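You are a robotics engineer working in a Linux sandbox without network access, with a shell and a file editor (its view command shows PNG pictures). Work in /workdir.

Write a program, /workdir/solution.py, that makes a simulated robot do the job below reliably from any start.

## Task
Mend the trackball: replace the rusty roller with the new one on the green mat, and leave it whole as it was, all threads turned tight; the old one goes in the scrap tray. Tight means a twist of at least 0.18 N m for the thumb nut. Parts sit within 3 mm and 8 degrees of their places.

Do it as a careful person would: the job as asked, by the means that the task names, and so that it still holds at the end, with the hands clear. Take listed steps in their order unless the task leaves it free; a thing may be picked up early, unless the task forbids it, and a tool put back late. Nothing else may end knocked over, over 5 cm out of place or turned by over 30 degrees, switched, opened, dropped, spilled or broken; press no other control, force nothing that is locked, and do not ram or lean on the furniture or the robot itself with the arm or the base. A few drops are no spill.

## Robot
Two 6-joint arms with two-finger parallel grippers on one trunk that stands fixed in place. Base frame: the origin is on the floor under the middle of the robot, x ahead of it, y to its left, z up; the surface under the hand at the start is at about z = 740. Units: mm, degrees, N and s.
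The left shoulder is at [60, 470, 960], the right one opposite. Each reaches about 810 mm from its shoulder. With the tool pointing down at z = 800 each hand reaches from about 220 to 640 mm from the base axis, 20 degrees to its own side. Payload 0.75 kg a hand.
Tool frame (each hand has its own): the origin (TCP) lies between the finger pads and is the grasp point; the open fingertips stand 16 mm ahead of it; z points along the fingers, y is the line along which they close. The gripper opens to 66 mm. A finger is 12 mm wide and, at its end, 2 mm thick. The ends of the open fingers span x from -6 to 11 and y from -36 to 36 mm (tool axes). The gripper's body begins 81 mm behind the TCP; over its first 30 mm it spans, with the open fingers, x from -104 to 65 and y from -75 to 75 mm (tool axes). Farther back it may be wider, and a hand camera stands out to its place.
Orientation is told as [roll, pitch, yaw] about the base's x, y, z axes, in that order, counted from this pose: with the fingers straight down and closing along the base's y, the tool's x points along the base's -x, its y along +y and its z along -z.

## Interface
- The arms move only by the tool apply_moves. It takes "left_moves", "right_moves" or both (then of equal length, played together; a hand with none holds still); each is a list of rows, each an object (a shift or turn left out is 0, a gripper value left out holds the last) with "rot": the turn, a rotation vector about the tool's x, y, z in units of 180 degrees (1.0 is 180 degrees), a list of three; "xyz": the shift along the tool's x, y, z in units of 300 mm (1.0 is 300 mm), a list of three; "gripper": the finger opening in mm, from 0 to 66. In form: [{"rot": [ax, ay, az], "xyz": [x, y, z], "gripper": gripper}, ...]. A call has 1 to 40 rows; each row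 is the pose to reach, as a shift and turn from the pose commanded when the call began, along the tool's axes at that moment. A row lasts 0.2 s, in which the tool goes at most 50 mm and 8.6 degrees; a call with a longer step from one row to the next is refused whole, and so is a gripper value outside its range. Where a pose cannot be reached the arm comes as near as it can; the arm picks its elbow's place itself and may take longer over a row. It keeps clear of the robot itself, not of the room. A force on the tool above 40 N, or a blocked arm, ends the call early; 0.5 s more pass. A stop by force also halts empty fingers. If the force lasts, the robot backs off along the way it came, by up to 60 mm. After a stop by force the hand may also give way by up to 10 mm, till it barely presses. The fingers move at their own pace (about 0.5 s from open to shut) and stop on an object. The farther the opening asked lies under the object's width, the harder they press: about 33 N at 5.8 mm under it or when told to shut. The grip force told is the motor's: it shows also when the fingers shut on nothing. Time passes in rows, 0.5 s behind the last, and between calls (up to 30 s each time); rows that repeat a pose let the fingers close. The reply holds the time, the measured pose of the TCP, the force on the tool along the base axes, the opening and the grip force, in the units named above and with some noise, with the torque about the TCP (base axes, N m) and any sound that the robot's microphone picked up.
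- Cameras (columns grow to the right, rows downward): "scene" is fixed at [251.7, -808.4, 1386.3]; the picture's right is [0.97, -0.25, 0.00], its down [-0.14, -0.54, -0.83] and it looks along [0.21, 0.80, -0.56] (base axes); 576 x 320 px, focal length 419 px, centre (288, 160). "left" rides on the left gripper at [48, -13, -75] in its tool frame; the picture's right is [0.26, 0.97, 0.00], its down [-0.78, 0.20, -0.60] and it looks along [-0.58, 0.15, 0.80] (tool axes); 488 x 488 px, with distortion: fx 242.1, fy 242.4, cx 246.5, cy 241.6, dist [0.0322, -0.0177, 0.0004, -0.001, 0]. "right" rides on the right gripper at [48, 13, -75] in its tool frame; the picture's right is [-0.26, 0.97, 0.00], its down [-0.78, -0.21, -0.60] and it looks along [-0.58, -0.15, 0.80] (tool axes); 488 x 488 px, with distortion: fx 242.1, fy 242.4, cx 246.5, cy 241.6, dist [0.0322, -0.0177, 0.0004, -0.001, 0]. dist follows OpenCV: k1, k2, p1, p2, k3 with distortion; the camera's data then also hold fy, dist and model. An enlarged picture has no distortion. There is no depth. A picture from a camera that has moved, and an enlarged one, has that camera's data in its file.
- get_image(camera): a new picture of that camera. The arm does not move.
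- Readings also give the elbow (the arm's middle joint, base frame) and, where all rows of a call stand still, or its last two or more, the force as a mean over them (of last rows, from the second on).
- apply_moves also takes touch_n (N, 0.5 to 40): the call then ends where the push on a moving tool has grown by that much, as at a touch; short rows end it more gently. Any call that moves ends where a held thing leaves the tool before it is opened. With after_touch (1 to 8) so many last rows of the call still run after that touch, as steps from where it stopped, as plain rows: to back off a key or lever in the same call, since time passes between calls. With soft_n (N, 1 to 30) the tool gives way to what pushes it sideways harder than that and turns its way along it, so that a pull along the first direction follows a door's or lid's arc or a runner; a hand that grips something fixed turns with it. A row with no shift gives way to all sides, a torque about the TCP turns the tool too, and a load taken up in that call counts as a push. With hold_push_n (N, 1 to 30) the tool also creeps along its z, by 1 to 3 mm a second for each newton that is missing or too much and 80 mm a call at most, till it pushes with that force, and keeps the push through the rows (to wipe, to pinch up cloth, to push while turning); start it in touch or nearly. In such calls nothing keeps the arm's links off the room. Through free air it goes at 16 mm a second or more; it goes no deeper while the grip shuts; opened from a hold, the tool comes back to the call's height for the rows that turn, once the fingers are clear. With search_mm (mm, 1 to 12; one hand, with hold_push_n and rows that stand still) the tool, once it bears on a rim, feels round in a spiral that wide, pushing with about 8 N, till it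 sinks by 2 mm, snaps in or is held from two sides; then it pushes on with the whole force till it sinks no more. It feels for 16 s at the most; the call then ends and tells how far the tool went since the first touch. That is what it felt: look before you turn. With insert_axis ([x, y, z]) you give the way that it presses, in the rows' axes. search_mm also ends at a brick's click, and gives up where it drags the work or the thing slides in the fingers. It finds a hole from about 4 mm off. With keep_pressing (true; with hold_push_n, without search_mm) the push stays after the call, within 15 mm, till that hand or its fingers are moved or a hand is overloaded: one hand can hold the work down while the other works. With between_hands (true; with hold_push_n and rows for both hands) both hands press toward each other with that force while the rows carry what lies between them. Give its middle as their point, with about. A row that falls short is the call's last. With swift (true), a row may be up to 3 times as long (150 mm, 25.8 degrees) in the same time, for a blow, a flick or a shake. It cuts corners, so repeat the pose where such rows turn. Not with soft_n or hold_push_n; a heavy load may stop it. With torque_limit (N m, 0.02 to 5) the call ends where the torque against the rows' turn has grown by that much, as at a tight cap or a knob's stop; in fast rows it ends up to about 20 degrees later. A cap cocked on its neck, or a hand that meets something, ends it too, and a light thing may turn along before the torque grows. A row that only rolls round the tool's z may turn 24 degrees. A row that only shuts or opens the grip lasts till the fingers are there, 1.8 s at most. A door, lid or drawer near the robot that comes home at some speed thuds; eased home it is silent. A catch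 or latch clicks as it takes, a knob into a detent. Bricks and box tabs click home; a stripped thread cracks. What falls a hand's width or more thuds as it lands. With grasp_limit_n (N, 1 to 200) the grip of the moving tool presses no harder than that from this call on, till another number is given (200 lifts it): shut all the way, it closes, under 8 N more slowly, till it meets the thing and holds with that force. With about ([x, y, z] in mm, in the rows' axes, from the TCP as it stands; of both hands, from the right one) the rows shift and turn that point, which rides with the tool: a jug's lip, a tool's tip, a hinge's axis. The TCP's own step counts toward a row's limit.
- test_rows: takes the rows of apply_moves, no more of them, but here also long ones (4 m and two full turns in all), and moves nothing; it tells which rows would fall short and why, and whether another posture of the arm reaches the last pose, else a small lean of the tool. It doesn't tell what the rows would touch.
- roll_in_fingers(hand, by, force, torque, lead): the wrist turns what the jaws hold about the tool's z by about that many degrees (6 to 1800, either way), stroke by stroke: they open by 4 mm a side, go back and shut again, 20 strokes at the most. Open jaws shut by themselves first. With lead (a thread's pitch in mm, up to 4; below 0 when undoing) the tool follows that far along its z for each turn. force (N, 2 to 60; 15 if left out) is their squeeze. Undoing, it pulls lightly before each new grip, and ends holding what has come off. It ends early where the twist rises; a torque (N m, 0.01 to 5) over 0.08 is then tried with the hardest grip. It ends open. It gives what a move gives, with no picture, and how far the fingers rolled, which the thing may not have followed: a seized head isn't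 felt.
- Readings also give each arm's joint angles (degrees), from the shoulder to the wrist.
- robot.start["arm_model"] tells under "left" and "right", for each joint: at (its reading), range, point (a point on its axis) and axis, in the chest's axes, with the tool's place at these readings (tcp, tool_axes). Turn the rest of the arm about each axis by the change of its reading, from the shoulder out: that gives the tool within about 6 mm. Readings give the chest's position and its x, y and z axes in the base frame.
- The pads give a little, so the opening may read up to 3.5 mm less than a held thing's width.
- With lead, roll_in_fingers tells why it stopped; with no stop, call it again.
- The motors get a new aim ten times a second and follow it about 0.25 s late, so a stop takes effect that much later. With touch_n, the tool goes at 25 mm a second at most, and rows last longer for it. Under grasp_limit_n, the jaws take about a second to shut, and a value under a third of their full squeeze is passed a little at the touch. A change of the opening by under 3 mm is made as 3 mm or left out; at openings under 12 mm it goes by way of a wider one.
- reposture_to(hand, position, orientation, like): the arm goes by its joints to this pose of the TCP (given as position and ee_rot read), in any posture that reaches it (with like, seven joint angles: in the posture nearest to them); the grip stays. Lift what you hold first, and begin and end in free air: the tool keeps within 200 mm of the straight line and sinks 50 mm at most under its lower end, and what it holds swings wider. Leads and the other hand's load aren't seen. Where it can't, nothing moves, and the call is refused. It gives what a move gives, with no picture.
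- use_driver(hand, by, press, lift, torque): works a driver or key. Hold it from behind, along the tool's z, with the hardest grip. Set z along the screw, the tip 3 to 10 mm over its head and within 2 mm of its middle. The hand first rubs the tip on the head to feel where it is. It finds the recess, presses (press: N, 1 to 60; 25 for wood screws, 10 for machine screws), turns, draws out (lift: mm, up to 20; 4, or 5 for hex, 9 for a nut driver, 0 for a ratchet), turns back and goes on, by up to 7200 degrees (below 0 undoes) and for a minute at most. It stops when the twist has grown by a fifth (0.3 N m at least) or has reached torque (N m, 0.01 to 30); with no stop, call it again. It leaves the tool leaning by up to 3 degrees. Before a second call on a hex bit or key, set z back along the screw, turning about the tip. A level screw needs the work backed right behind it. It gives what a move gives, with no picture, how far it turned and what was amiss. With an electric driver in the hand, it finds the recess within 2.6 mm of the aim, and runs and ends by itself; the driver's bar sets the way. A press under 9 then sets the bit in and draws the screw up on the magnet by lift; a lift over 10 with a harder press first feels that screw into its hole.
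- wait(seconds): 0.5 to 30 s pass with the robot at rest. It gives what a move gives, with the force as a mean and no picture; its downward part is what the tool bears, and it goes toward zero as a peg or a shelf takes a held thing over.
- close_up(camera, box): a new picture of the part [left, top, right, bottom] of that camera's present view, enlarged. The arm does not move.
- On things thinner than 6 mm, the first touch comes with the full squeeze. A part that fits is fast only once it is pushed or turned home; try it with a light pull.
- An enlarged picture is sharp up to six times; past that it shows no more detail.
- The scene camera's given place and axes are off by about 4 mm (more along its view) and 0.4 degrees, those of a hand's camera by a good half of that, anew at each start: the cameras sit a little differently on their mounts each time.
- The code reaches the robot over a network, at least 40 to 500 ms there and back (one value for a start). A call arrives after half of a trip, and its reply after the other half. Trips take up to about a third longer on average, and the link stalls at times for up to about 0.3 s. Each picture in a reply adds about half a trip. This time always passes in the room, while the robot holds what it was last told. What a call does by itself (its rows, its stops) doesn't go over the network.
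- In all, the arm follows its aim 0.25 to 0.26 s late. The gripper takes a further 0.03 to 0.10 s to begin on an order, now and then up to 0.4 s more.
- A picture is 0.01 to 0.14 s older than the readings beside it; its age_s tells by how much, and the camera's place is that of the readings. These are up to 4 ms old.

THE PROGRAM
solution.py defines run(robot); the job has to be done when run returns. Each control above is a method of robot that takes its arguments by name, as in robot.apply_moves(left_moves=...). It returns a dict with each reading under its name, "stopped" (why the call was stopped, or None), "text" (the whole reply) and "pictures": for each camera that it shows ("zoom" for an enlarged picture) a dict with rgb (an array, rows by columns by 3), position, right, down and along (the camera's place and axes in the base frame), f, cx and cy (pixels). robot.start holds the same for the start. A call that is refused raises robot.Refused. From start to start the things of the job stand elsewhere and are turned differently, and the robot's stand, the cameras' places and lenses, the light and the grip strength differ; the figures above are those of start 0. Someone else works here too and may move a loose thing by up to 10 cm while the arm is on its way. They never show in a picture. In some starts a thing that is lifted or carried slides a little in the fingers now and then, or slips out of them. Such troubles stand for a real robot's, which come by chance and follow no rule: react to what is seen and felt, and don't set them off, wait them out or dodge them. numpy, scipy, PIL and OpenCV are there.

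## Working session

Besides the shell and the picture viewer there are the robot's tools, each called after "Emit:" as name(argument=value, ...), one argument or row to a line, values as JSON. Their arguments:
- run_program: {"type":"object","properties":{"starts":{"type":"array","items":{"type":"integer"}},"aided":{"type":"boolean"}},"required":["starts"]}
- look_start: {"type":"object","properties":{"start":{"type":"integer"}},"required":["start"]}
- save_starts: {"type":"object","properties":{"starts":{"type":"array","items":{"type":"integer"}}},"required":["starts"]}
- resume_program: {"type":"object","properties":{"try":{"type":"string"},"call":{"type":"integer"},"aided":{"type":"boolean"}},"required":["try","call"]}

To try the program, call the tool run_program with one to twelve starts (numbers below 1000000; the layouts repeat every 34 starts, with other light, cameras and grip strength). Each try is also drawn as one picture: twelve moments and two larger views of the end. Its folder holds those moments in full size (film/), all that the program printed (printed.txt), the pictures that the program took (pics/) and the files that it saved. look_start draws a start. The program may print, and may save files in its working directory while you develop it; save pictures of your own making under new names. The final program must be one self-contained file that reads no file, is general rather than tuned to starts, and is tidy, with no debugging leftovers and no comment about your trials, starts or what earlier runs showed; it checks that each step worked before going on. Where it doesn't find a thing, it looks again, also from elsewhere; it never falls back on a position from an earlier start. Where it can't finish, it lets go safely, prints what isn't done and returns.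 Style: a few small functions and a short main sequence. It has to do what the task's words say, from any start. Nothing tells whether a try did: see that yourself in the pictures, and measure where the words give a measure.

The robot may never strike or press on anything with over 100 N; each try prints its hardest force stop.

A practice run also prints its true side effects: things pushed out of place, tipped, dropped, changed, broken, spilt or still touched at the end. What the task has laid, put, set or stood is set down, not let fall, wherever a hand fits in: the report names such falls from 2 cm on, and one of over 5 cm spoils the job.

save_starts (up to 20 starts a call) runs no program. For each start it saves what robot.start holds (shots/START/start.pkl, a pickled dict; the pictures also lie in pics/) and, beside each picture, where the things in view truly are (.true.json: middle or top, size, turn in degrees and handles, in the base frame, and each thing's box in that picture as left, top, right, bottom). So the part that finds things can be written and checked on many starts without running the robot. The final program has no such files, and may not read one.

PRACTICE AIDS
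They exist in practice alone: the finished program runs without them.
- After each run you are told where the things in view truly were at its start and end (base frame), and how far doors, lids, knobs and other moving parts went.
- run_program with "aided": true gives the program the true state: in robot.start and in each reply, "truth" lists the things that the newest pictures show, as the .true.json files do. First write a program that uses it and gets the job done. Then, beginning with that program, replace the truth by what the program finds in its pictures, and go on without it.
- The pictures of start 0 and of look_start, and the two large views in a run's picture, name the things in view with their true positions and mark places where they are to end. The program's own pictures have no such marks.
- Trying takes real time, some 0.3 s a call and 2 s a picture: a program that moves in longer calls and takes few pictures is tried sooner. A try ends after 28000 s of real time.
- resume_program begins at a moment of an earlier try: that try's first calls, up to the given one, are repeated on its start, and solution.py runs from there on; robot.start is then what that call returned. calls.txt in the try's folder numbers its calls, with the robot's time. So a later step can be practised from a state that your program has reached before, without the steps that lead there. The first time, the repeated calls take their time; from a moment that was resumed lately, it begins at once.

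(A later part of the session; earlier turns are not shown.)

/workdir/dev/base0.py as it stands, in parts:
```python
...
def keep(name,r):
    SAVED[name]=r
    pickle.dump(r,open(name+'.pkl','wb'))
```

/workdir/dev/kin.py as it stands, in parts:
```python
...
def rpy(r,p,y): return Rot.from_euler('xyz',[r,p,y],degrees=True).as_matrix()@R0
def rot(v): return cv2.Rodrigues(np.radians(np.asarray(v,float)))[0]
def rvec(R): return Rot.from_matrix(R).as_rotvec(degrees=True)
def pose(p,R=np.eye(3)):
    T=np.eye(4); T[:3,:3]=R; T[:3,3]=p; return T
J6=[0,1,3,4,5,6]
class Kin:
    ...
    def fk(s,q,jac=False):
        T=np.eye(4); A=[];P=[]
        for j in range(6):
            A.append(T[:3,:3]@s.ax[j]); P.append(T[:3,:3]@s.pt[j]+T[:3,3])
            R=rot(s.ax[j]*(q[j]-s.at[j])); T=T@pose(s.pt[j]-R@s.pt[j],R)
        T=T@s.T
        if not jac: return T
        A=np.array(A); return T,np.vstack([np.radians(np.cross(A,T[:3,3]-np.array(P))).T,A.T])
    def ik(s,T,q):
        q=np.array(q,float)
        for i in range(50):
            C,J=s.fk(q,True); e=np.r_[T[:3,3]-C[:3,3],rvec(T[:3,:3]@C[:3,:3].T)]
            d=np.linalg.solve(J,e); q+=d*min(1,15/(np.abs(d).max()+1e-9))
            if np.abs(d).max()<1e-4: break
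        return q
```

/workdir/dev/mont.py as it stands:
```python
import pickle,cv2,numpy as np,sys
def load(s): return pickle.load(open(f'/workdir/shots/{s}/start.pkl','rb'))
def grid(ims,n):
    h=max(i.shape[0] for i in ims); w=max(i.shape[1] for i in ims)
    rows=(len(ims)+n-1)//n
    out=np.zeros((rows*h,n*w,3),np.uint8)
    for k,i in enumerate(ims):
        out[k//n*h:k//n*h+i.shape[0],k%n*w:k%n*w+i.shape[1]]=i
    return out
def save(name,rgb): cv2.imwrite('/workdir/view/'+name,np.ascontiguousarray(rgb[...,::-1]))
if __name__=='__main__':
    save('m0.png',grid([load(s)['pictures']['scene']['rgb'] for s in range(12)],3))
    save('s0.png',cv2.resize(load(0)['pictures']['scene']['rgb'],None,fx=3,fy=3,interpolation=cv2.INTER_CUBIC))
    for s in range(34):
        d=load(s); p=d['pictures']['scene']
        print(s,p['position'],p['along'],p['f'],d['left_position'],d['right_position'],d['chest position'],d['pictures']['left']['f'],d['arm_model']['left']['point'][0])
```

Emit:
run_program(
  starts=[6],
  aided=true,
)

```text
start 6: the program ran to its end; ended at 234 s after 239 calls; force stops 0; side effects: none; picture: runs/005_start6/film.png
truly, at the start (base frame, mm): roller middle [307.0, -58.0, 753.0], turned -103.0 degrees; yellow ball middle [445.0, 80.0, 786.0], turned -90.0 degrees; trackball cover middle [445.0, 80.0, 799.0], turned -90.0 degrees; thumb nut middle [397.0, 128.0, 804.0], turned -90.0 degrees; thumb nut middle [493.0, 32.0, 804.0], turned -90.0 degrees; scrap tray top [459.0, -102.0, 751.0], turned -80.0 degrees; scrap tray middle [459.0, -102.0, 758.0], turned -80.0 degrees; trackball case middle [445.0, 80.0, 777.0], turned -90.0 degrees; green mat middle [415.0, 80.0, 751.0], turned -90.0 degrees; yellow cloth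 middle [403.0, -347.0, 759.0], its own corners [[445.0, -449.0, 741.0], [429.0, -341.0, 741.0], [294.0, -259.0, 742.0], [481.0, -343.0, 742.0]], 25% lying open; gamepad leaflet middle [719.0, 190.0, 873.0], turned -90.0 degrees; pink arcade button middle [505.0, 460.0, 756.0], turned 90.0 degrees; trackball leaflet middle [719.0, -245.0, 873.0], turned -90.0 degrees; orange arcade button middle [505.0, 528.0, 756.0], turned 90.0 degrees
truly, at the end (base frame, mm): roller middle [307.0, -58.0, 753.0], turned -103.0 degrees; yellow ball middle [445.0, 80.0, 786.0], turned -90.0 degrees; trackball cover middle [445.0, 80.0, 799.0], turned -90.0 degrees; thumb nut middle [397.0, 128.0, 804.0], turned -90.0 degrees; thumb nut middle [493.0, 32.0, 804.0], turned -90.0 degrees; scrap tray top [459.0, -102.0, 751.0], turned -80.0 degrees; trackball case middle [445.0, 80.0, 777.0], turned -90.0 degrees; green mat middle [415.0, 80.0, 751.0], turned -90.0 degrees; yellow cloth middle [403.0, -347.0, 759.0], its own corners [[445.0, -449.0, 741.0], [429.0, -341.0, 741.0], [294.0, -259.0, 742.0], [481.0, -343.0, 742.0]], 25% lying open; scrap tray middle [459.0, -102.0, 758.0], turned -80.0 degrees; pocket spray middle [305.0, -557.0, 783.0], turned -90.0 degrees; gamepad leaflet middle [719.0, 190.0, 873.0], turned -90.0 degrees; dusting brush middle [305.0, -620.0, 777.0], turned -90.0 degrees; blue spray cap middle [305.0, -683.0, 753.0], turned 90.0 degrees; trackball leaflet middle [719.0, -245.0, 873.0], turned -90.0 degrees; pink arcade button middle [505.0, 460.0, 756.0], turned 90.0 degrees
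time: 3.0
left_position: [407.0, 106.0, 884.0]
left_ee_rot: [1.0, 1.0, -0.2]
left_wrist_force: [-11.3, 13.1, 0.0]
left_moment: [0.3, 0.22, -0.09]
left_width: 65.9
left_grasp_force: 0.2
left_joint angles: [46.4, 35.1, 0.0, 71.9, 0.0, 74.5, 46.1]
left_elbow: [213.2, 310.0, 1170.9]
right_position: [350.3, -349.4, 990.8]
right_ee_rot: [-0.7, 1.8, 0.0]
right_wrist_force: [13.1, 5.8, 2.4]
right_moment: [-0.1, 0.23, -0.04]
right_width: 65.9
right_grasp_force: 0.0
right_joint angles: [22.5, -5.5, 0.0, 109.8, 0.1, 77.7, 22.5]
right_elbow: [87.8, -458.0, 1264.0]
chest position: [0.0, 0.1, 960.0]
chest axes: [[1.0, 0.0, 0.0], [0.0, 1.0, 0.0], [0.0, 0.0, 1.0]]
```

```bash
cd /workdir; cat > dev/t2.py <<'E'
from kin import *
import glob,sys
np.set_printoptions(precision=2,suppress=True,linewidth=200)
st,LOG=pickle.load(open(sorted(glob.glob('/workdir/runs/*/log.pkl'))[-1],'rb'))
k=Kin(st['arm_model']['left'])
for e in LOG:
    r=e['r']; T=pose(r['left_position'],rpy(*r['left_ee_rot'])); q=k.ik(T,np.array(r['left_joint angles'])[J6]); qc=k.ik(e['cmd'],q)
    _,J=k.fk(q,True); tau=np.degrees(J[:3]).T@r['left_wrist_force']/1000+J[3:].T@r['left_moment']
    e.update(q=q,qc=qc,tau=tau)
for e in LOG[:4]: print(e['tag'],e['qc']-e['q'],e['tau'])
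for j in range(6):
    E=[e for e in LOG if e['tag']==f'j{j}']; q0=E[-1]['qc'][j]
    print(j,'cmd',np.array([e['qc'][j]-q0 for e in E])); print('  got',np.array([e['q'][j]-q0 for e in E])); print('  tau',np.array([e['tau'][j] for e in E]))
E=[e for e in LOG[4:] if e['tag'] in('rand','wait')]
for a,b in list(zip(E[::2],E[1::2]))[:22]: print(b['qc']-b['q'],b['tau'],np.abs(b['q']-a['q']).max().round(2))
E
cd dev; python3 t2.py
```

```text
rep [ 0.23 -0.06 -1.1  -0.03 -0.25  0.45] [-0.34  1.68  5.34 -0.24  3.82 -0.09]
wait [ 0.2  -0.34 -0.69 -0.03 -0.25  0.42] [-0.43  1.18  4.95 -0.25  3.7  -0.04]
wait [ 0.16 -0.36 -0.6   0.05 -0.24  0.35] [-0.2   1.03  4.19 -0.15  3.15 -0.05]
wait [ 0.16 -0.39 -0.57 -0.02 -0.17  0.48] [ 0.21  0.3   3.38  0.02  2.79 -0.05]
0 cmd [ 0.3  0.6  0.9  1.2  1.5  1.2  0.9  0.6  0.3  0.  -0.3 -0.6 -0.9 -1.2 -1.5 -1.2 -0.9 -0.6 -0.3  0. ]
  got [ 0.1   0.34  0.71  1.    1.15  1.14  1.15  0.84  0.46  0.09 -0.13 -0.37 -0.7  -0.87 -1.22 -1.23 -1.07 -0.87 -0.55 -0.18]
  tau [-0.2  -0.38 -0.2  -0.22 -0.23 -0.23  0.2   0.41  0.02  0.31  0.59 -0.32  0.71  0.11  0.53  0.13  0.17 -0.34 -0.09  0.03]
1 cmd [ 0.4  0.8  1.2  1.6  2.   1.6  1.2  0.8  0.4  0.  -0.4 -0.8 -1.2 -1.6 -2.  -1.6 -1.2 -0.8 -0.4  0. ]
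  got [0.87 0.99 1.44 1.87 2.34 2.4  2.37 2.37 2.34 2.34 2.18 1.96 1.59 0.94 0.72 0.7  0.6  0.62 0.64 0.59]
  tau [-1.51 -2.59 -0.69 -0.75 -1.03  1.53 -0.71  0.85 -0.94  2.65  0.53  1.11  2.08 -0.09  0.98 -0.76  1.19 -1.08 -1.54 -1.57]
2 cmd [ 0.5  1.   1.5  2.   2.5  2.   1.5  1.   0.5  0.  -0.5 -1.  -1.5 -2.  -2.5 -2.  -1.5 -1.  -0.5  0. ]
  got [ 1.1   1.46  1.59  2.2   2.64  2.82  2.56  1.95  1.51  0.61  0.52 -0.13 -0.84 -1.13 -1.93 -1.76 -1.43 -0.83 -0.22  0.05]
  tau [-3.46 -1.5  -2.95 -3.2  -2.99 -1.24  5.22  5.57  5.47  4.54  4.62  5.45  5.17  5.33  3.56 -1.75 -3.07 -3.4  -3.18 -1.5 ]
3 cmd [ 0.8  1.6  2.4  3.2  4.   3.2  2.4  1.6  0.8 -0.  -0.8 -1.6 -2.4 -3.2 -4.  -3.2 -2.4 -1.6 -0.8  0. ]
  got [ 0.76  1.29  2.1   3.06  3.81  3.5   2.47  1.66  0.85  0.03 -0.85 -1.67 -2.41 -3.3  -4.03 -3.51 -2.49 -1.89 -0.93 -0.04]
  tau [-0.04 -0.07 -0.   -0.01  0.06  0.04 -0.06  0.03  0.09 -0.12  0.24  0.11  0.1   0.05 -0.09  0.03 -0.   -0.07 -0.19 -0.02]
4 cmd [ 0.8  1.6  2.4  3.2  4.   3.2  2.4  1.6  0.8  0.  -0.8 -1.6 -2.4 -3.2 -4.  -3.2 -2.4 -1.6 -0.8  0. ]
  got [ 0.19  1.09  2.07  3.06  3.1   3.15  2.51  1.35  1.09  0.14 -1.   -1.19 -2.11 -3.22 -3.3  -3.57 -2.86 -2.15 -1.32 -0.78]
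  tau [-0.86  0.25  0.36  0.59 -1.98  2.41  0.68 -1.    1.69 -0.02 -2.14  2.04  0.6  -0.85  2.26 -1.75 -0.14  0.39  0.66 -1.79]
5 cmd [ 1.  2.  3.  4.  5.  4.  3.  2.  1.  0. -1. -2. -3. -4. -5. -4. -3. -2. -1.  0.]
  got [ 0.39  1.53  2.16  3.74  4.5   4.14  2.96  2.08  1.3   0.18 -0.82 -1.92 -2.88 -4.02 -4.83 -4.66 -3.59 -2.38 -1.66 -0.22]
  tau [-0.08 -0.06 -0.03  0.   -0.07  0.01  0.06  0.01  0.06  0.03  0.03 -0.01 -0.01  0.    0.08 -0.06 -0.05 -0.03 -0.06 -0.01]
[ 0.25 -0.88 -0.19  0.08  0.07  0.23] [ 0.15  2.16  4.77 -0.08  3.35 -0.02] 0.08
[ 0.08 -2.48 -0.24 -0.06  0.19 -0.02] [ 0.52 -0.49 -4.88  0.06 -3.56  0.04] 0.35
[-0.09 -0.47 -1.07  0.01  0.59  0.4 ] [ 0.45  3.66  6.34  0.1   5.32 -0.01] 0.13
[ 0.18 -2.56 -0.07 -0.04 -0.01  0.04] [ 0.42 -0.93 -5.35  0.11 -3.93  0.03] 0.18
[-0.07 -0.44 -0.8   0.13  0.35  0.49] [-0.29  2.35  5.68 -0.13  3.66 -0.03] 0.18
[ 0.44 -2.43 -0.49 -0.15 -0.02  0.37] [-0.21 -0.65 -5.31 -0.1  -3.71 -0.03] 0.31
[ 0.07 -1.47 -1.06  0.03  0.6  -0.04] [0.75 2.72 3.91 0.38 1.86 0.03] 0.18
[ 0.04 -2.28 -0.78  0.09  0.57  0.31] [ 0.11  1.45 -0.73  0.05 -1.48 -0.  ] 0.19
[-0.   -2.31 -0.45  0.08 -0.01  0.07] [ 0.46  1.69  0.74  0.22 -0.03  0.04] 0.18
[ 0.22 -2.63  0.25  0.11 -0.42  0.34] [-0.73 -0.49 -4.66 -0.25 -3.08 -0.07] 0.13
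[ 0.17 -0.87 -0.03 -0.06 -0.06  0.32] [-0.79  1.62  5.1  -0.33  3.06  0.03] 0.3
[ 0.11 -0.76 -0.46 -0.07  0.15 -0.12] [ 0.43  1.78  5.    0.39  3.33 -0.  ] 0.28
[ 0.29 -1.62 -0.23  0.19  0.48  0.4 ] [-0.44 -1.04 -3.41 -0.19 -2.73 -0.05] 0.13
[ 0.16 -1.26  0.5   0.   -0.72  0.23] [ 0.33  3.    6.22 -0.1   5.22  0.02] 0.33
[ 0.08 -2.87  0.46 -0.03 -0.16 -0.06] [ 0.14 -0.54 -5.4   0.19 -4.13  0.03] 0.25
[ 0.31 -0.93 -0.1   0.16  0.05  0.19] [ 0.13  2.34  5.76 -0.32  4.29 -0.04] 0.11
[-0.01 -2.63 -0.17 -0.03  0.2  -0.03] [ 0.03 -1.29 -5.69  0.04 -3.9   0.01] 0.19
[ 0.31 -0.78 -0.23 -0.01 -0.13  0.4 ] [-0.14  1.68  4.81 -0.23  3.53 -0.03] 0.26
[-0.06 -2.18  0.32  0.1  -0.29  0.04] [ 0.27 -1.7  -4.75  0.13 -3.16  0.  ] 0.23
[ 0.27 -1.72  0.21 -0.07 -0.15  0.42] [ 0.25 -3.22 -4.28 -0.18 -3.27  0.02] 0.54
[-0.04 -2.84  0.11  0.05 -0.07 -0.16] [ 0.39 -0.79 -5.5   0.19 -4.03 -0.  ] 0.34
[ 0.19 -0.72 -0.4   0.1   0.15  0.28] [-0.27  0.69  3.01 -0.16  2.49 -0.03] 0.04
```

```bash
cd /workdir && cat > dev/vis0.py <<'E'
from kin import *
from scipy.ndimage import gaussian_filter1d
def apply(T,P): return np.asarray(P)@T[:3,:3].T+T[:3,3]
inv=np.linalg.inv
class View:
    def __init__(s,p):
        s.rgb=p['rgb']; s.img=p['rgb'].astype(np.float32); s.f=np.array([p['f'],p.get('fy',p['f'])]); s.c=np.array([p['cx'],p['cy']])-.5
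        s.k=np.array(p.get('dist',np.zeros(5)),float)
        s.T=pose(p['position'],Rot.from_matrix(np.array([p['right'],p['down'],p['along']]).T).as_matrix())
    def proj(s,P):
        z=np.maximum(P[...,2],1); x=np.clip(P[...,0]/z,-1.25,1.25); y=np.clip(P[...,1]/z,-1.25,1.25); r=x*x+y*y; k1,k2,p1,p2,k3=s.k
        g=1+r*(k1+r*(k2+r*k3))
        return np.stack([x*g+2*p1*x*y+p2*(r+2*x*x),y*g+p1*(r+2*y*y)+2*p2*x*y],-1)*s.f+s.c
    def ray(s,uv):
        K=np.array([[s.f[0],0,s.c[0]],[0,s.f[1],s.c[1]],[0,0,1]])
        xy=cv2.undistortPoints(np.array(uv,float).reshape(-1,1,2),K,s.k).reshape(-1,2)
        return np.c_[xy,np.ones(len(xy))]
    def at(s,uv): 
        uv=uv.astype(np.float32); return cv2.remap(s.img,uv[...,0],uv[...,1],cv2.INTER_LINEAR,borderMode=cv2.BORDER_REPLICATE)
def lathe(prof,c=(0,0),n=72):
    a=np.arange(n)*2*np.pi/n
    return np.vstack([np.c_[c[0]+r*np.cos(a),c[1]+r*np.sin(a),np.full(n,z)] for r,z in prof])
def slab(hx,hy,prof,c=(0,0)):
    V=lathe(prof,n=48)@rot([0,0,1e-3]).T; r=max(p[0] for p in prof)
    V=np.vstack([V,V@rot([0,0,-2e-3]).T])
    V[:,:2]+=np.sign(V[:,:2])*[hx-r,hy-r]+c; return V
def outline(V,eye,step):
    uv=(V[:,:2]-eye[:2])/np.maximum(eye[2]-V[:,2:],1)
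    A=V[cv2.convexHull(uv.astype(np.float32),returnPoints=False)[:,0]]; D=np.roll(A,-1,0)-A
    L=np.linalg.norm(D,axis=1); S=np.r_[0,np.cumsum(L)]; t=np.arange(0,S[-1],step); i=np.searchsorted(S,t,'right')-1
    D=D[i]/L[i,None]; return A[i]+D*(t-S[i])[:,None],D
def green(c): return (c[...,1]>1.2*c[...,0]+4)&(c[...,1]>45)&(c[...,1]>.9*c[...,2])
def pale(c): return (c.min(-1)>.62*c.max(-1))&(c[...,0]>85)
def dark(c): return c.max(-1)<110
def gold(c): return (c[...,2]<.6*c[...,0])&(c[...,1]>.55*c[...,0])&(c[...,0]>70)
def anyc(c): return np.ones(c.shape[:-1],bool)
def measure(v,Pc,Dc,rule,rng):
    w,inside,outside=rule
    uv=v.proj(Pc); t=v.proj(Pc+.1*Dc)-uv; t/=np.linalg.norm(t,axis=1,keepdims=True)+1e-12; n=np.c_[-t[:,1],t[:,0]]
    s=np.arange(-rng-3,rng+3.01,.5)
    prof=sum(v.at(uv[:,None]+n[:,None]*s[:,None]+t[:,None]*k) for k in(-1,0,1))/3
    g=gaussian_filter1d(prof@np.array(w,float),1.5,axis=1,order=1)
    ok=inside(prof[:,:-12])&outside(prof[:,12:]); G=g[:,6:-6]
    ok&=(G>=g[:,5:-7])&(G>g[:,7:-5])
    j=np.argmax(G*ok,1); r=np.arange(len(j)); a,b,c=g[r,j+5],g[r,j+6],g[r,j+7]
    off=s[j+6]+.25*(a-c)/np.minimum(a-2*b+c,-1e-6)
    hit=uv+n*off[:,None]
    good=ok[r,j]&(b>2)&(Pc[:,2]>20)&(hit.min(1)>4)&(hit[:,0]<v.img.shape[1]-5)&(hit[:,1]<v.img.shape[0]-5)
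    return good,hit,n
def nudge(T,x,about): 
    R=rot(x[3:]); return pose(about+x[:3]-R@about,R)@T
def fitcam(v,T,solids,ranges=(30,20,10,5,3,3),sig=(20,20,20,5,5,5)):
    x=np.zeros(6); about=T[:3,3]
    for rng in ranges:
        C=nudge(T,x,about); Ci=inv(C); PP=[];HH=[];NN=[];ID=[]
        for k,(V,step,rule) in enumerate(solids):
            P,D=outline(V,C[:3,3],step); g,h,n=measure(v,apply(Ci,P),D@C[:3,:3],rule,rng)
            PP.append(P[g]);HH.append(h[g]);NN.append(n[g]);ID.append(np.full(g.sum(),k))
        P,H,N,ID=map(np.concatenate,(PP,HH,NN,ID))
        res=lambda x:((v.proj(apply(inv(nudge(T,x,about)),P))-H)*N).sum(1)
        for it in range(4):
            r=res(x); J=np.array([(res(x+1e-3*e)-r)/1e-3 for e in np.eye(6)]).T
            sc=rng/6; W=1/(1+(r/sc)**2)/sc**2/10; pr=1/np.array(sig)**2
            A=J.T@(J*W[:,None])+np.diag(pr); x=x-np.linalg.solve(A,J.T@(W*r)+pr*x)
    return nudge(T,x,about),dict(P=P,H=H,N=N,ID=ID,r=res(x),x=x,cov=inv(A))
def draw(v,T,solids,info=None,sc=2):
    im=cv2.resize(v.rgb,None,fx=sc,fy=sc,interpolation=cv2.INTER_CUBIC)
    for V,step,rule in solids:
        P,D=outline(V,T[:3,3],step/2)
        for u in v.proj(apply(inv(T),P)): cv2.circle(im,tuple(np.round((u+.5)*sc-.5).astype(int)),0,(255,0,255),-1)
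    if info:
        for u,r in zip(info['H'],info['r']): cv2.circle(im,tuple(np.round((u+.5)*sc-.5).astype(int)),1,(0,255,255) if abs(r)<.7 else (255,0,0),-1)
    return im
E
cat > dev/t3.py <<'E'
from vis0 import *
from mont import *
np.set_printoptions(precision=2,suppress=True,linewidth=200)
st,LOG=pickle.load(open('/workdir/runs/005_start6/log.pkl','rb'))
k=Kin(st['arm_model']['left'])
c=np.array([445,80.])
solids=[(slab(135,290,[(.1,740),(.1,746.6)],c-[30,0]),8,((1,0,0),green,pale)),
 (slab(65,65,[(12,793),(12,796.2),(11.2,797)],c),3,((-1,0,0),pale,lambda c:green(c)|dark(c))),
 (lathe([(27,797),(27,805.5),(26.5,806)],c),2,((1,0,0),dark,pale)),
 (lathe([(13,801),(13,811)],c+[-48,48]),2,((0,0,1),gold,pale)),
 (lathe([(13,801),(13,811)],c+[48,-48]),2,((0,0,1),gold,pale))]
ims=[];out=[]
for e in LOG:
    if 'pic' not in e: continue
    v=View(e['pic']); T,i=fitcam(v,v.T,solids)
    r=e['r']
    print(e['tag'],i['x'],[(int((abs(i['r'][i['ID']==j])<1).sum()),round(float(np.median(i['r'][i['ID']==j])),2)) for j in range(5)])
    ims.append(draw(v,T,solids,i)); out.append((e,T))
pickle.dump(out,open('/tmp/poses5.pkl','wb'))
save('a.png',grid([ims[j] for j in (0,20,25,30)],2))
E
cd dev; python3 t3.py 2>&1 | grep -v -i warn | cut -c1-170
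```

```text
  return _methods._mean(a, axis=axis, dtype=dtype,
  ret = ret.dtype.type(ret / rcount)
j0 [-5.94 -7.89 -1.81  2.37 -3.2  -1.18] [(18, 0.26), (95, 0.07), (36, -1.42), (20, 1.0), (7, 1.12)]
j0 [-4.09 -8.41 -1.23  2.53 -2.52 -1.19] [(9, 0.67), (98, 0.09), (34, -1.17), (20, 0.92), (10, 0.86)]
j0 [-5.03 -8.05 -1.51  2.51 -2.88 -1.38] [(21, 0.09), (104, 0.05), (24, -1.55), (8, 1.13), (0, nan)]
j0 [-5.74 -8.42 -1.74  2.49 -3.05 -1.27] [(19, 0.22), (99, 0.03), (32, -1.2), (21, 0.85), (3, 0.91)]
j1 [-5.45 -8.31 -1.79  2.49 -3.02 -1.41] [(19, 0.32), (95, 0.04), (32, -1.27), (24, 0.64), (3, 0.95)]
j1 [-5.04 -7.98 -1.58  2.48 -2.84 -1.44] [(19, 0.44), (95, 0.06), (31, -1.27), (15, 0.99), (0, nan)]
j1 [-4.16 -8.11 -1.23  2.49 -2.59 -1.28] [(10, 0.97), (99, 0.05), (34, -1.16), (21, 0.68), (4, 0.74)]
j1 [-4.02 -8.14 -0.98  2.49 -2.47 -1.25] [(9, 0.7), (98, 0.05), (35, -1.34), (22, 0.97), (7, 0.69)]
j2 [-5.07 -8.33 -1.41  2.42 -3.05 -1.51] [(24, 0.17), (94, 0.07), (30, -1.16), (16, 1.22), (0, nan)]
j2 [-5.44 -8.22 -1.95  2.55 -3.03 -1.32] [(19, 0.3), (98, 0.02), (33, -1.15), (22, 1.02), (1, 1.03)]
j2 [-2.35 -8.52 -0.58  2.58 -1.97 -1.09] [(9, 0.44), (102, 0.06), (35, -1.53), (15, 0.65), (12, 0.75)]
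j2 [-4.04 -8.19 -1.45  2.5  -2.58 -1.22] [(9, 0.75), (100, 0.05), (35, -1.27), (23, 0.56), (7, 0.99)]
j3 [-6.35 -8.19 -2.59  2.53 -3.26 -1.13] [(17, 0.13), (91, 0.07), (34, -1.48), (23, 0.93), (6, 1.14)]
j3 [-4.28 -8.31 -1.34  2.53 -2.55 -1.27] [(9, 0.58), (98, 0.05), (34, -1.34), (21, 1.04), (6, 0.76)]
j3 [-4.81 -8.07 -1.12  2.39 -2.97 -1.42] [(24, 0.06), (105, 0.04), (20, -1.77), (10, 1.07), (0, nan)]
j3 [-2.97 -8.2  -0.43  2.51 -2.07 -1.27] [(9, 1.04), (98, 0.02), (34, -1.17), (21, 0.74), (8, 0.53)]
j4 [-5.37 -7.98 -1.71  2.49 -3.05 -1.4 ] [(26, 0.04), (96, 0.05), (29, -1.33), (17, 1.08), (0, nan)]
j4 [-5.16 -8.16 -1.57  2.49 -2.87 -1.3 ] [(19, 0.56), (97, 0.04), (32, -1.24), (20, 0.83), (5, 0.65)]
j4 [-3.35 -8.48 -0.47  2.57 -1.99 -1.25] [(6, 1.93), (101, 0.07), (35, -1.63), (13, 0.76), (12, 0.9)]
j4 [-3.71 -8.32 -1.1   2.54 -2.35 -1.24] [(9, 0.86), (98, 0.07), (32, -1.25), (20, 0.72), (9, 0.64)]
j5 [-5.7  -8.56 -2.06  2.51 -3.14 -1.29] [(21, 0.09), (100, 0.03), (33, -1.25), (23, 0.51), (0, nan)]
j5 [-4.94 -8.1  -1.44  2.47 -2.84 -1.36] [(19, 0.29), (98, 0.02), (28, -1.34), (17, 0.61), (4, 0.67)]
j5 [-3.84 -8.19 -0.68  2.56 -2.29 -1.22] [(9, 0.26), (95, 0.04), (35, -1.25), (17, 0.99), (11, 0.68)]
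j5 [-5.04 -7.93 -1.62  2.47 -2.91 -1.33] [(19, 0.35), (99, 0.02), (30, -1.31), (20, 0.74), (4, 0.73)]
rand [-5.92 -8.41 -2.45  2.29 -3.26 -0.73] [(33, 0.34), (104, -0.01), (36, -1.44), (13, 0.67), (16, 1.08)]
rand [-5.13 -8.46 -0.89  2.13 -3.16 -1.27] [(32, 0.06), (102, 0.03), (29, -1.34), (15, 1.42), (0, nan)]
rand [-6.48 -8.46 -3.7   2.53 -3.98 -0.42] [(35, 0.02), (96, 0.03), (41, -0.96), (10, 0.03), (10, 1.12)]
rand [-6.39 -5.59  1.32  2.11 -3.1  -1.25] [(63, 0.25), (107, -0.18), (22, -1.5), (19, 1.21), (30, 0.74)]
rand [-5.13 -8.39 -1.43  2.66 -2.92 -1.07] [(25, 0.05), (110, 0.03), (0, -1.79), (17, 0.04), (0, nan)]
rand [-4.54 -8.52 -1.67  2.23 -3.02 -1.42] [(36, 0.15), (89, 0.09), (36, -1.12), (19, 1.1), (0, nan)]
rand [-6.75 -7.48 -1.29  2.37 -3.3  -0.71] [(35, 0.06), (108, 0.01), (26, -1.36), (22, 1.02), (27, 0.99)]
rand [-4.88 -7.56 -1.43  2.58 -2.69 -1.53] [(17, 0.66), (91, 0.01), (32, -1.32), (16, 1.68), (12, 0.87)]
rand [-5.17 -4.13  3.13  2.63 -2.43 -0.87] [(95, 0.3), (128, -0.14), (12, -1.48), (16, 1.18), (17, 0.98)]
rand [-6.92 -5.47 -0.24  2.39 -2.9  -1.81] [(35, -0.01), (80, -0.01), (30, -1.67), (3, 1.73), (34, 0.83)]
rand [-6.71 -5.14 -0.82  2.17 -3.12 -1.57] [(31, 0.12), (76, -0.06), (30, -1.59), (18, 1.56), (32, 0.92)]
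rand [-6.04 -5.35  2.67  2.41 -2.95 -0.51] [(118, 0.22), (135, -0.26), (7, -1.19), (51, 0.4), (31, 0.9)]
rand [-5.91 -6.93  0.44  2.45 -3.09 -0.68] [(75, 0.08), (104, -0.11), (28, -1.17), (43, 0.55), (36, 0.74)]
rand [-3.66 -8.9  -1.68  2.52 -3.11 -0.31] [(103, 0.38), (144, -0.14), (9, -1.74), (13, 0.42), (12, 1.31)]
rand [-5.09 -6.26  0.35  2.71 -2.61 -1.14] [(41, 0.07), (99, -0.04), (6, -1.27), (39, 0.62), (31, 0.85)]
rand [-2.98 -8.35 -2.33  2.45 -3.3  -0.25] [(96, 0.14), (132, -0.15), (21, -1.22), (15, 0.11), (10, 0.72)]
rand [-5.09 -4.13  3.16  2.98 -2.4  -0.88] [(111, 0.23), (121, -0.23), (28, -1.16), (26, 0.97), (25, 0.86)]
rand [-4.07 -8.49 -2.8   2.45 -3.2  -0.54] [(84, 0.15), (102, -0.08), (39, -1.16), (20, 0.52), (6, 0.28)]
rand [-5.19 -3.6   3.11  2.68 -2.36 -0.71] [(96, 0.26), (135, -0.12), (0, -1.63), (11, 1.28), (14, 1.24)]
rand [-6.49 -9.77 -3.28  2.28 -3.96  0.17] [(38, 0.15), (112, 0.04), (37, -1.55), (27, 0.58), (11, 1.34)]
rand [-6.65 -5.68 -0.21  2.53 -2.9  -1.24] [(36, 0.09), (101, -0.05), (0, -1.73), (23, 0.89), (20, 0.91)]
rand [-3.34 -8.94 -1.95  2.39 -2.97 -1.08] [(75, 0.09), (93, 0.03), (35, -1.46), (9, 1.27), (0, nan)]
rand [-3.76 -8.72 -3.39  2.5  -3.13 -0.74] [(78, 0.13), (96, -0.02), (36, -1.5), (18, 0.96), (0, nan)]
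rand [-2.78 -9.11 -1.29  2.39 -3.29 -0.42] [(87, 0.33), (139, -0.08), (21, -1.64), (17, 0.81), (17, 1.22)]
rand [-5.72 -6.26  0.3   2.46 -3.09 -1.07] [(95, 0.08), (89, -0.18), (47, -1.0), (23, 1.06), (36, 0.73)]
rand [-4.86 -3.9   4.63  2.66 -2.64 -1.16] [(107, 0.22), (135, -0.19), (0, -1.54), (26, 1.0), (21, 0.98)]
rand [-6.09 -8.78 -2.04  2.33 -3.9  -0.39] [(66, 0.02), (134, 0.09), (37, -1.04), (0, nan), (11, 0.81)]
rand [-7.24 -7.75 -1.88  2.55 -3.39 -0.48] [(37, 0.08), (109, -0.03), (31, -1.24), (26, 0.69), (31, 0.95)]
rand [-3.68 -8.21 -0.09  2.12 -3.16 -1.14] [(85, 0.19), (116, -0.11), (0, -1.68), (13, 0.12), (22, 0.8)]
rand [-3.36 -8.7  -2.55  2.6  -3.29 -0.08] [(102, 0.31), (137, -0.15), (6, -1.53), (5, 0.57), (14, 1.65)]
```

View /workdir/view/a.png

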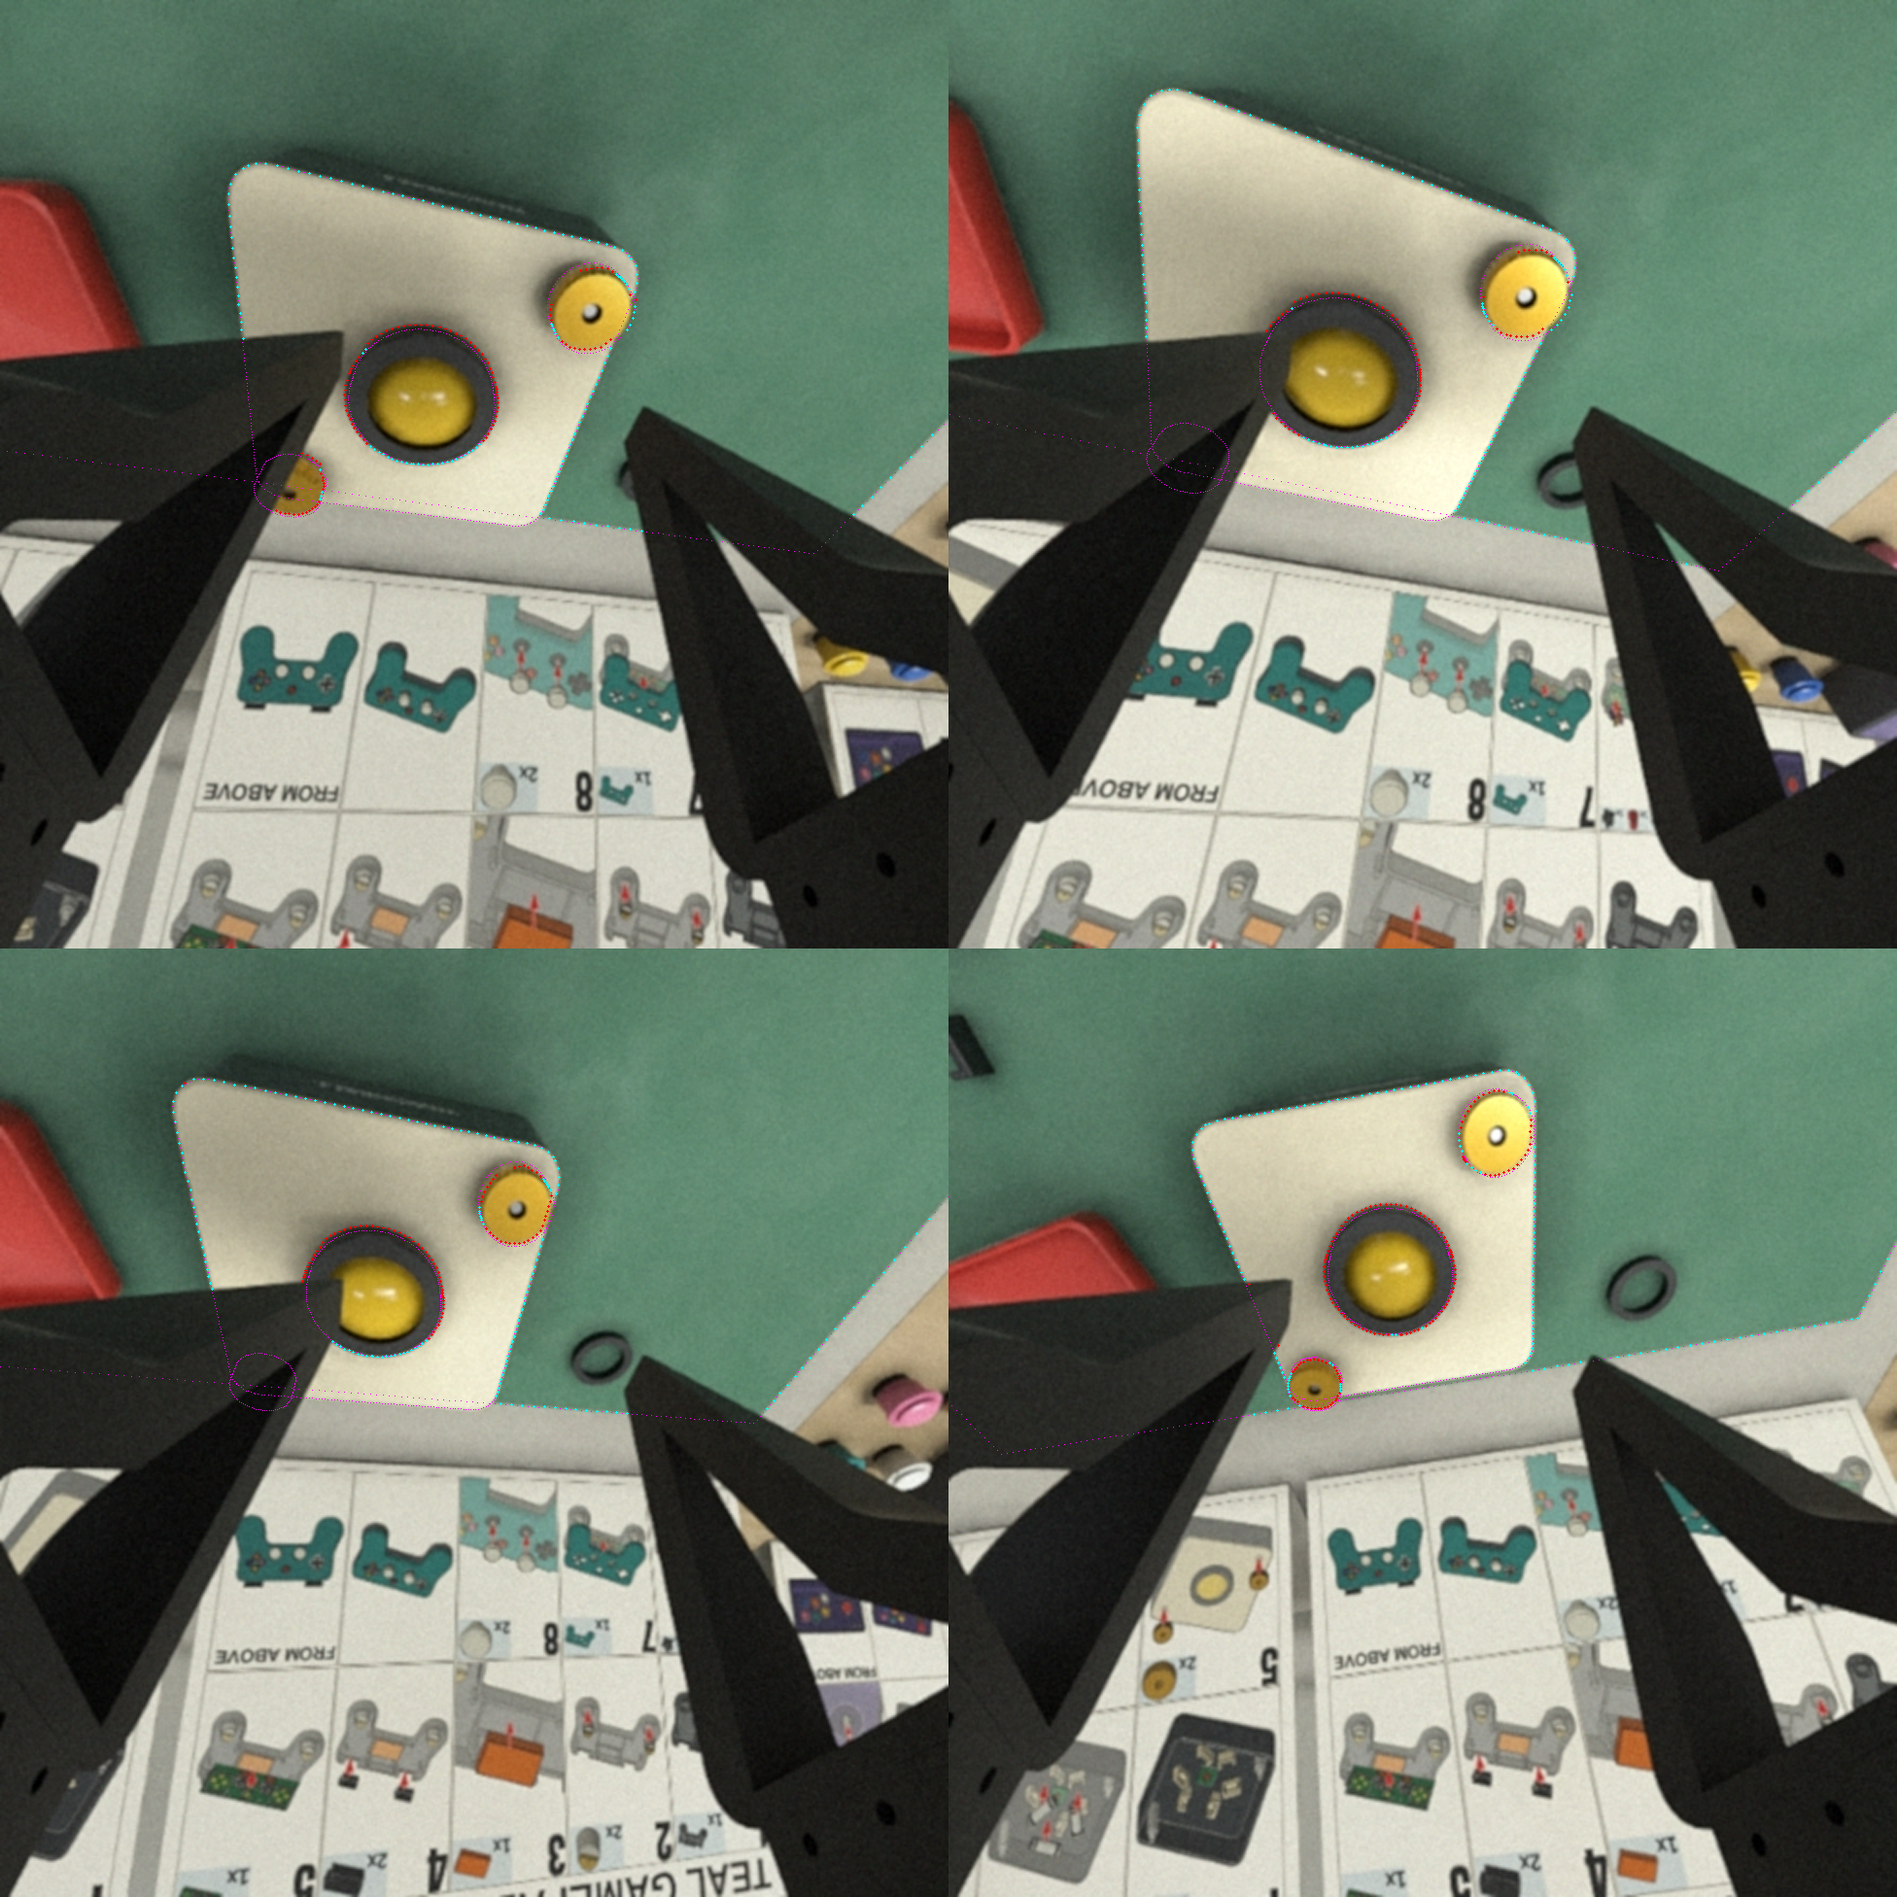

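```bash
cd /workdir/dev && cat > ba.py <<'E'
from vis0 import *
from scipy.optimize import least_squares
def outline_idx(V,eye,step):
    uv=(V[:,:2]-eye[:2])/np.maximum(eye[2]-V[:,2:],1)
    a=cv2.convexHull(uv.astype(np.float32),returnPoints=False)[:,0]; b=np.roll(a,-1); D=V[b]-V[a]
    L=np.linalg.norm(D,axis=1); S=np.r_[0,np.cumsum(L)]; t=np.arange(0,S[-1],step); i=np.searchsorted(S,t,'right')-1
    return a[i],b[i],((t-S[i])/L[i])[:,None],D[i]/L[i,None]
def bundle(views,Ts,model,g,gs,rounds=(3,2,2),sc=.3,measure=measure):
    names=list(g); gv=np.array([g[n] for n in names],float); g0=gv.copy(); Ts=list(Ts); gs=np.array([gs.get(n,3) for n in names])
    for rng in rounds:
        S=model(dict(zip(names,gv))); obs=[]
        for v,T in zip(views,Ts):
            o=[]
            for V,step,rule in S:
                a,b,f,D=outline_idx(V,T[:3,3],step); P=V[a]*(1-f)+V[b]*f
                ok,h,n=measure(v,apply(inv(T),P),D@T[:3,:3],rule,rng); o.append((a[ok],b[ok],f[ok],h[ok],n[ok]))
            obs.append(o)
        def res(k,T,S):
            P=np.vstack([V[a]*(1-f)+V[b]*f for (V,_,_),(a,b,f,h,n) in zip(S,obs[k])])
            return ((views[k].proj(apply(inv(T),P))-np.vstack([o[3] for o in obs[k]]))*np.vstack([o[4] for o in obs[k]])).sum(1)
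        for it in range(4):
            S=model(dict(zip(names,gv))); Sd=[model(dict(zip(names,gv+1e-3*e))) for e in np.eye(len(gv))]
            A=np.diag(1/gs**2); b=(gv-g0)/gs**2; keep=[];rs=[]
            for k,T in enumerate(Ts):
                r=res(k,T,S); Jx=np.array([(res(k,nudge(T,1e-3*e,T[:3,3]),S)-r)/1e-3 for e in np.eye(6)]).T
                Jg=np.array([(res(k,T,s)-r)/1e-3 for s in Sd]).T; W=(1/(1+(r/sc)**2)/sc**2/3)[:,None]
                Ci=inv(Jx.T@(W*Jx)+np.eye(6)*1e-2); B=Jg.T@(W*Jx); bx=Jx.T@(W[:,0]*r)
                A=A+Jg.T@(W*Jg)-B@Ci@B.T; b=b+Jg.T@(W[:,0]*r)-B@Ci@bx; keep.append((Ci,B,bx)); rs.append(r)
            d=-np.linalg.solve(A,b); gv+=d
            for k,(Ci,B,bx) in enumerate(keep): Ts[k]=nudge(Ts[k],-Ci@(bx+B.T@d),Ts[k][:3,3])
    ids=np.concatenate([np.full(len(o[0]),j) for ob in obs for j,o in enumerate(ob)]); r=np.concatenate(rs)
    print({n:f'{a:.2f}±{e:.2f}' for n,a,e in zip(names,gv,np.sqrt(np.diag(inv(A))))})
    print([(int((ids==j).sum()),round(float(np.median(r[ids==j])),2),round(float(np.median(abs(r[ids==j]))*1.48),2)) for j in range(len(S)) if (ids==j).any()])
    return dict(zip(names,gv)),Ts,[k[0] for k in keep]
E
cat > t4.py <<'E'
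from ba import *
np.set_printoptions(precision=2,suppress=True,linewidth=200)
st,LOG=pickle.load(open('/workdir/runs/005_start6/log.pkl','rb'))
out=pickle.load(open('/tmp/poses5.pkl','rb'))
c=np.array([445,80.])
def model(g):
    return [(slab(g['mx'],g['my'],[(.1,740),(.1,g['mz'])],c-[30,0]),8,((1,0,0),green,pale)),
 (slab(65,65,[(g['cr'],g['cb']),(g['cr'],796.2),(g['cr']-.8,797)],c),3,((-1,0,0),pale,lambda c:green(c)|dark(c))),
 (lathe([(g['br'],797),(g['br'],g['bz'])],c),2,((1,0,0),dark,pale)),
 (lathe([(g['rr'],g['mz']),(g['rr'],g['rz'])],c+[g['rx'],g['ry']]),2,((0,1,0),dark,green)),
 (lathe([(g['nr'],g['nz'])],c+[-g['n'],g['n']]),2,((-1,0,1),gold,anyc)),
 ]
views=[View(e['pic']) for e,T in out]
g,Ts,C=bundle(views,[T for e,T in out],model,dict(mx=135,my=290,mz=746.6,cr=12,cb=793,br=28,bz=805.5,rr=18,rz=754,rx=55,ry=130,nr=13,nz=811,n=48),dict(rx=10,ry=10),rounds=(10,6,3,2,2))
pickle.dump((out,Ts,C),open('/tmp/p5.pkl','wb'))
for v,T,c in list(zip(views,Ts,C))[::3]: print(T[:3,3]-v.T[:3,3],rvec(T[:3,:3]@v.T[:3,:3].T),np.sqrt(np.diag(c)))
E
python3 t4.py
```

```text
{'mx': '133.93±0.07', 'my': '287.72±0.18', 'mz': '747.13±0.13', 'cr': '12.35±0.05', 'cb': '794.30±0.12', 'br': '28.30±0.01', 'bz': '804.85±0.04', 'rr': '19.02±0.03', 'rz': '754.27±0.13', 'rx': '55.35±0.06', 'ry': '140.01±0.07', 'nr': '12.23±0.01', 'nz': '810.52±0.05', 'n': '47.97±0.01'}
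[(2459, 0.01, 0.12), (5653, -0.01, 0.1), (4680, 0.0, 0.13), (2318, 0.02, 0.22), (1822, 0.0, 0.3)]
[-5.49 -6.83 -1.31] [ 2.11 -3.1  -1.32] [0.23 0.15 0.17 0.04 0.09 0.04]
[-5.32 -7.36 -1.34] [ 2.2  -2.96 -1.34] [0.21 0.14 0.14 0.04 0.08 0.04]
[-5.18 -7.03 -1.54] [ 2.19 -3.03 -1.35] [0.22 0.15 0.15 0.04 0.08 0.04]
[-5.07 -7.04 -1.49] [ 2.24 -2.97 -1.4 ] [0.22 0.15 0.15 0.04 0.08 0.04]
[-5.41 -7.11 -1.79] [ 2.27 -2.98 -1.28] [0.22 0.17 0.17 0.05 0.08 0.04]
[-5.33 -7.09 -1.36] [ 2.17 -3.   -1.35] [0.22 0.15 0.15 0.04 0.08 0.04]
[-5.68 -7.16 -1.17] [ 2.17 -2.91 -1.36] [0.25 0.16 0.15 0.05 0.09 0.04]
[-5.12 -7.32 -1.49] [ 2.22 -2.98 -1.35] [0.21 0.14 0.14 0.04 0.08 0.04]
[-6.32 -7.71 -2.6 ] [ 2.11 -3.49 -0.8 ] [0.15 0.15 0.14 0.04 0.05 0.05]
[-5.93 -5.56  0.59] [ 2.1  -3.09 -1.21] [0.11 0.11 0.08 0.03 0.03 0.02]
[-5.61 -6.75 -0.93] [ 2.21 -3.03 -0.77] [0.31 0.22 0.2  0.05 0.09 0.04]
[-6.05 -5.56  0.29] [ 2.41 -2.55 -1.79] [0.12 0.09 0.12 0.03 0.05 0.03]
[-5.95 -6.51 -1.04] [ 2.36 -3.2  -0.66] [0.2  0.15 0.13 0.03 0.05 0.03]
[-3.48 -7.72 -3.21] [ 2.35 -3.47 -0.22] [0.23 0.19 0.18 0.04 0.05 0.04]
[-5.68 -3.99  2.79] [ 2.76 -2.49 -0.79] [0.16 0.12 0.11 0.04 0.04 0.03]
[-4.19 -8.18 -1.86] [ 2.11 -3.37 -0.94] [0.12 0.09 0.11 0.03 0.03 0.03]
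[-5.1  -6.02 -1.08] [ 2.37 -3.11 -1.08] [0.21 0.15 0.12 0.02 0.05 0.03]
[-5.7 -7.1 -1.3] [ 2.42 -3.02 -0.57] [0.29 0.19 0.22 0.04 0.08 0.04]
```

```bash
cd /workdir/dev && sed -i 's|g=gaussian_filter1d(prof@np.array(w,float),1.5,axis=1,order=1)|g=gaussian_filter1d((255*(prof/255)**GAMMA)@np.array(w,float),1.5,axis=1,order=1)|; s|(b>2)|(b>.5)|' vis0.py && echo 'import os
GAMMA=float(os.environ.get("G",2.2))' >> vis0.py && for G in 1.6 2.2 2.8; do G=$G python3 t4.py | head -2; done
```

```text
{'mx': '134.53±0.07', 'my': '289.05±0.17', 'mz': '746.76±0.12', 'cr': '12.19±0.05', 'cb': '794.65±0.12', 'br': '28.46±0.01', 'bz': '805.04±0.04', 'rr': '19.14±0.03', 'rz': '754.38±0.13', 'rx': '55.44±0.06', 'ry': '140.27±0.07', 'nr': '12.06±0.01', 'nz': '811.06±0.05', 'n': '47.98±0.01'}
[(2466, 0.01, 0.11), (5638, -0.0, 0.11), (4725, 0.0, 0.11), (2351, 0.01, 0.18), (1794, -0.0, 0.15)]
{'mx': '135.04±0.07', 'my': '290.13±0.17', 'mz': '746.48±0.12', 'cr': '12.03±0.05', 'cb': '794.90±0.12', 'br': '28.61±0.01', 'bz': '805.20±0.04', 'rr': '19.26±0.03', 'rz': '754.50±0.13', 'rx': '55.50±0.06', 'ry': '140.47±0.07', 'nr': '11.99±0.01', 'nz': '811.21±0.05', 'n': '48.05±0.01'}
[(2469, 0.01, 0.11), (5625, -0.0, 0.12), (4766, -0.0, 0.11), (2376, 0.0, 0.17), (1798, -0.0, 0.19)]
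{'mx': '135.45±0.07', 'my': '290.99±0.17', 'mz': '746.29±0.12', 'cr': '11.91±0.05', 'cb': '795.12±0.13', 'br': '28.74±0.01', 'bz': '805.32±0.04', 'rr': '19.36±0.03', 'rz': '754.63±0.13', 'rx': '55.55±0.06', 'ry': '140.63±0.07', 'nr': '11.92±0.01', 'nz': '811.23±0.05', 'n': '48.13±0.01'}
[(2488, 0.0, 0.11), (5611, 0.0, 0.14), (4739, -0.0, 0.11), (2389, -0.02, 0.18), (1796, -0.0, 0.2)]
```

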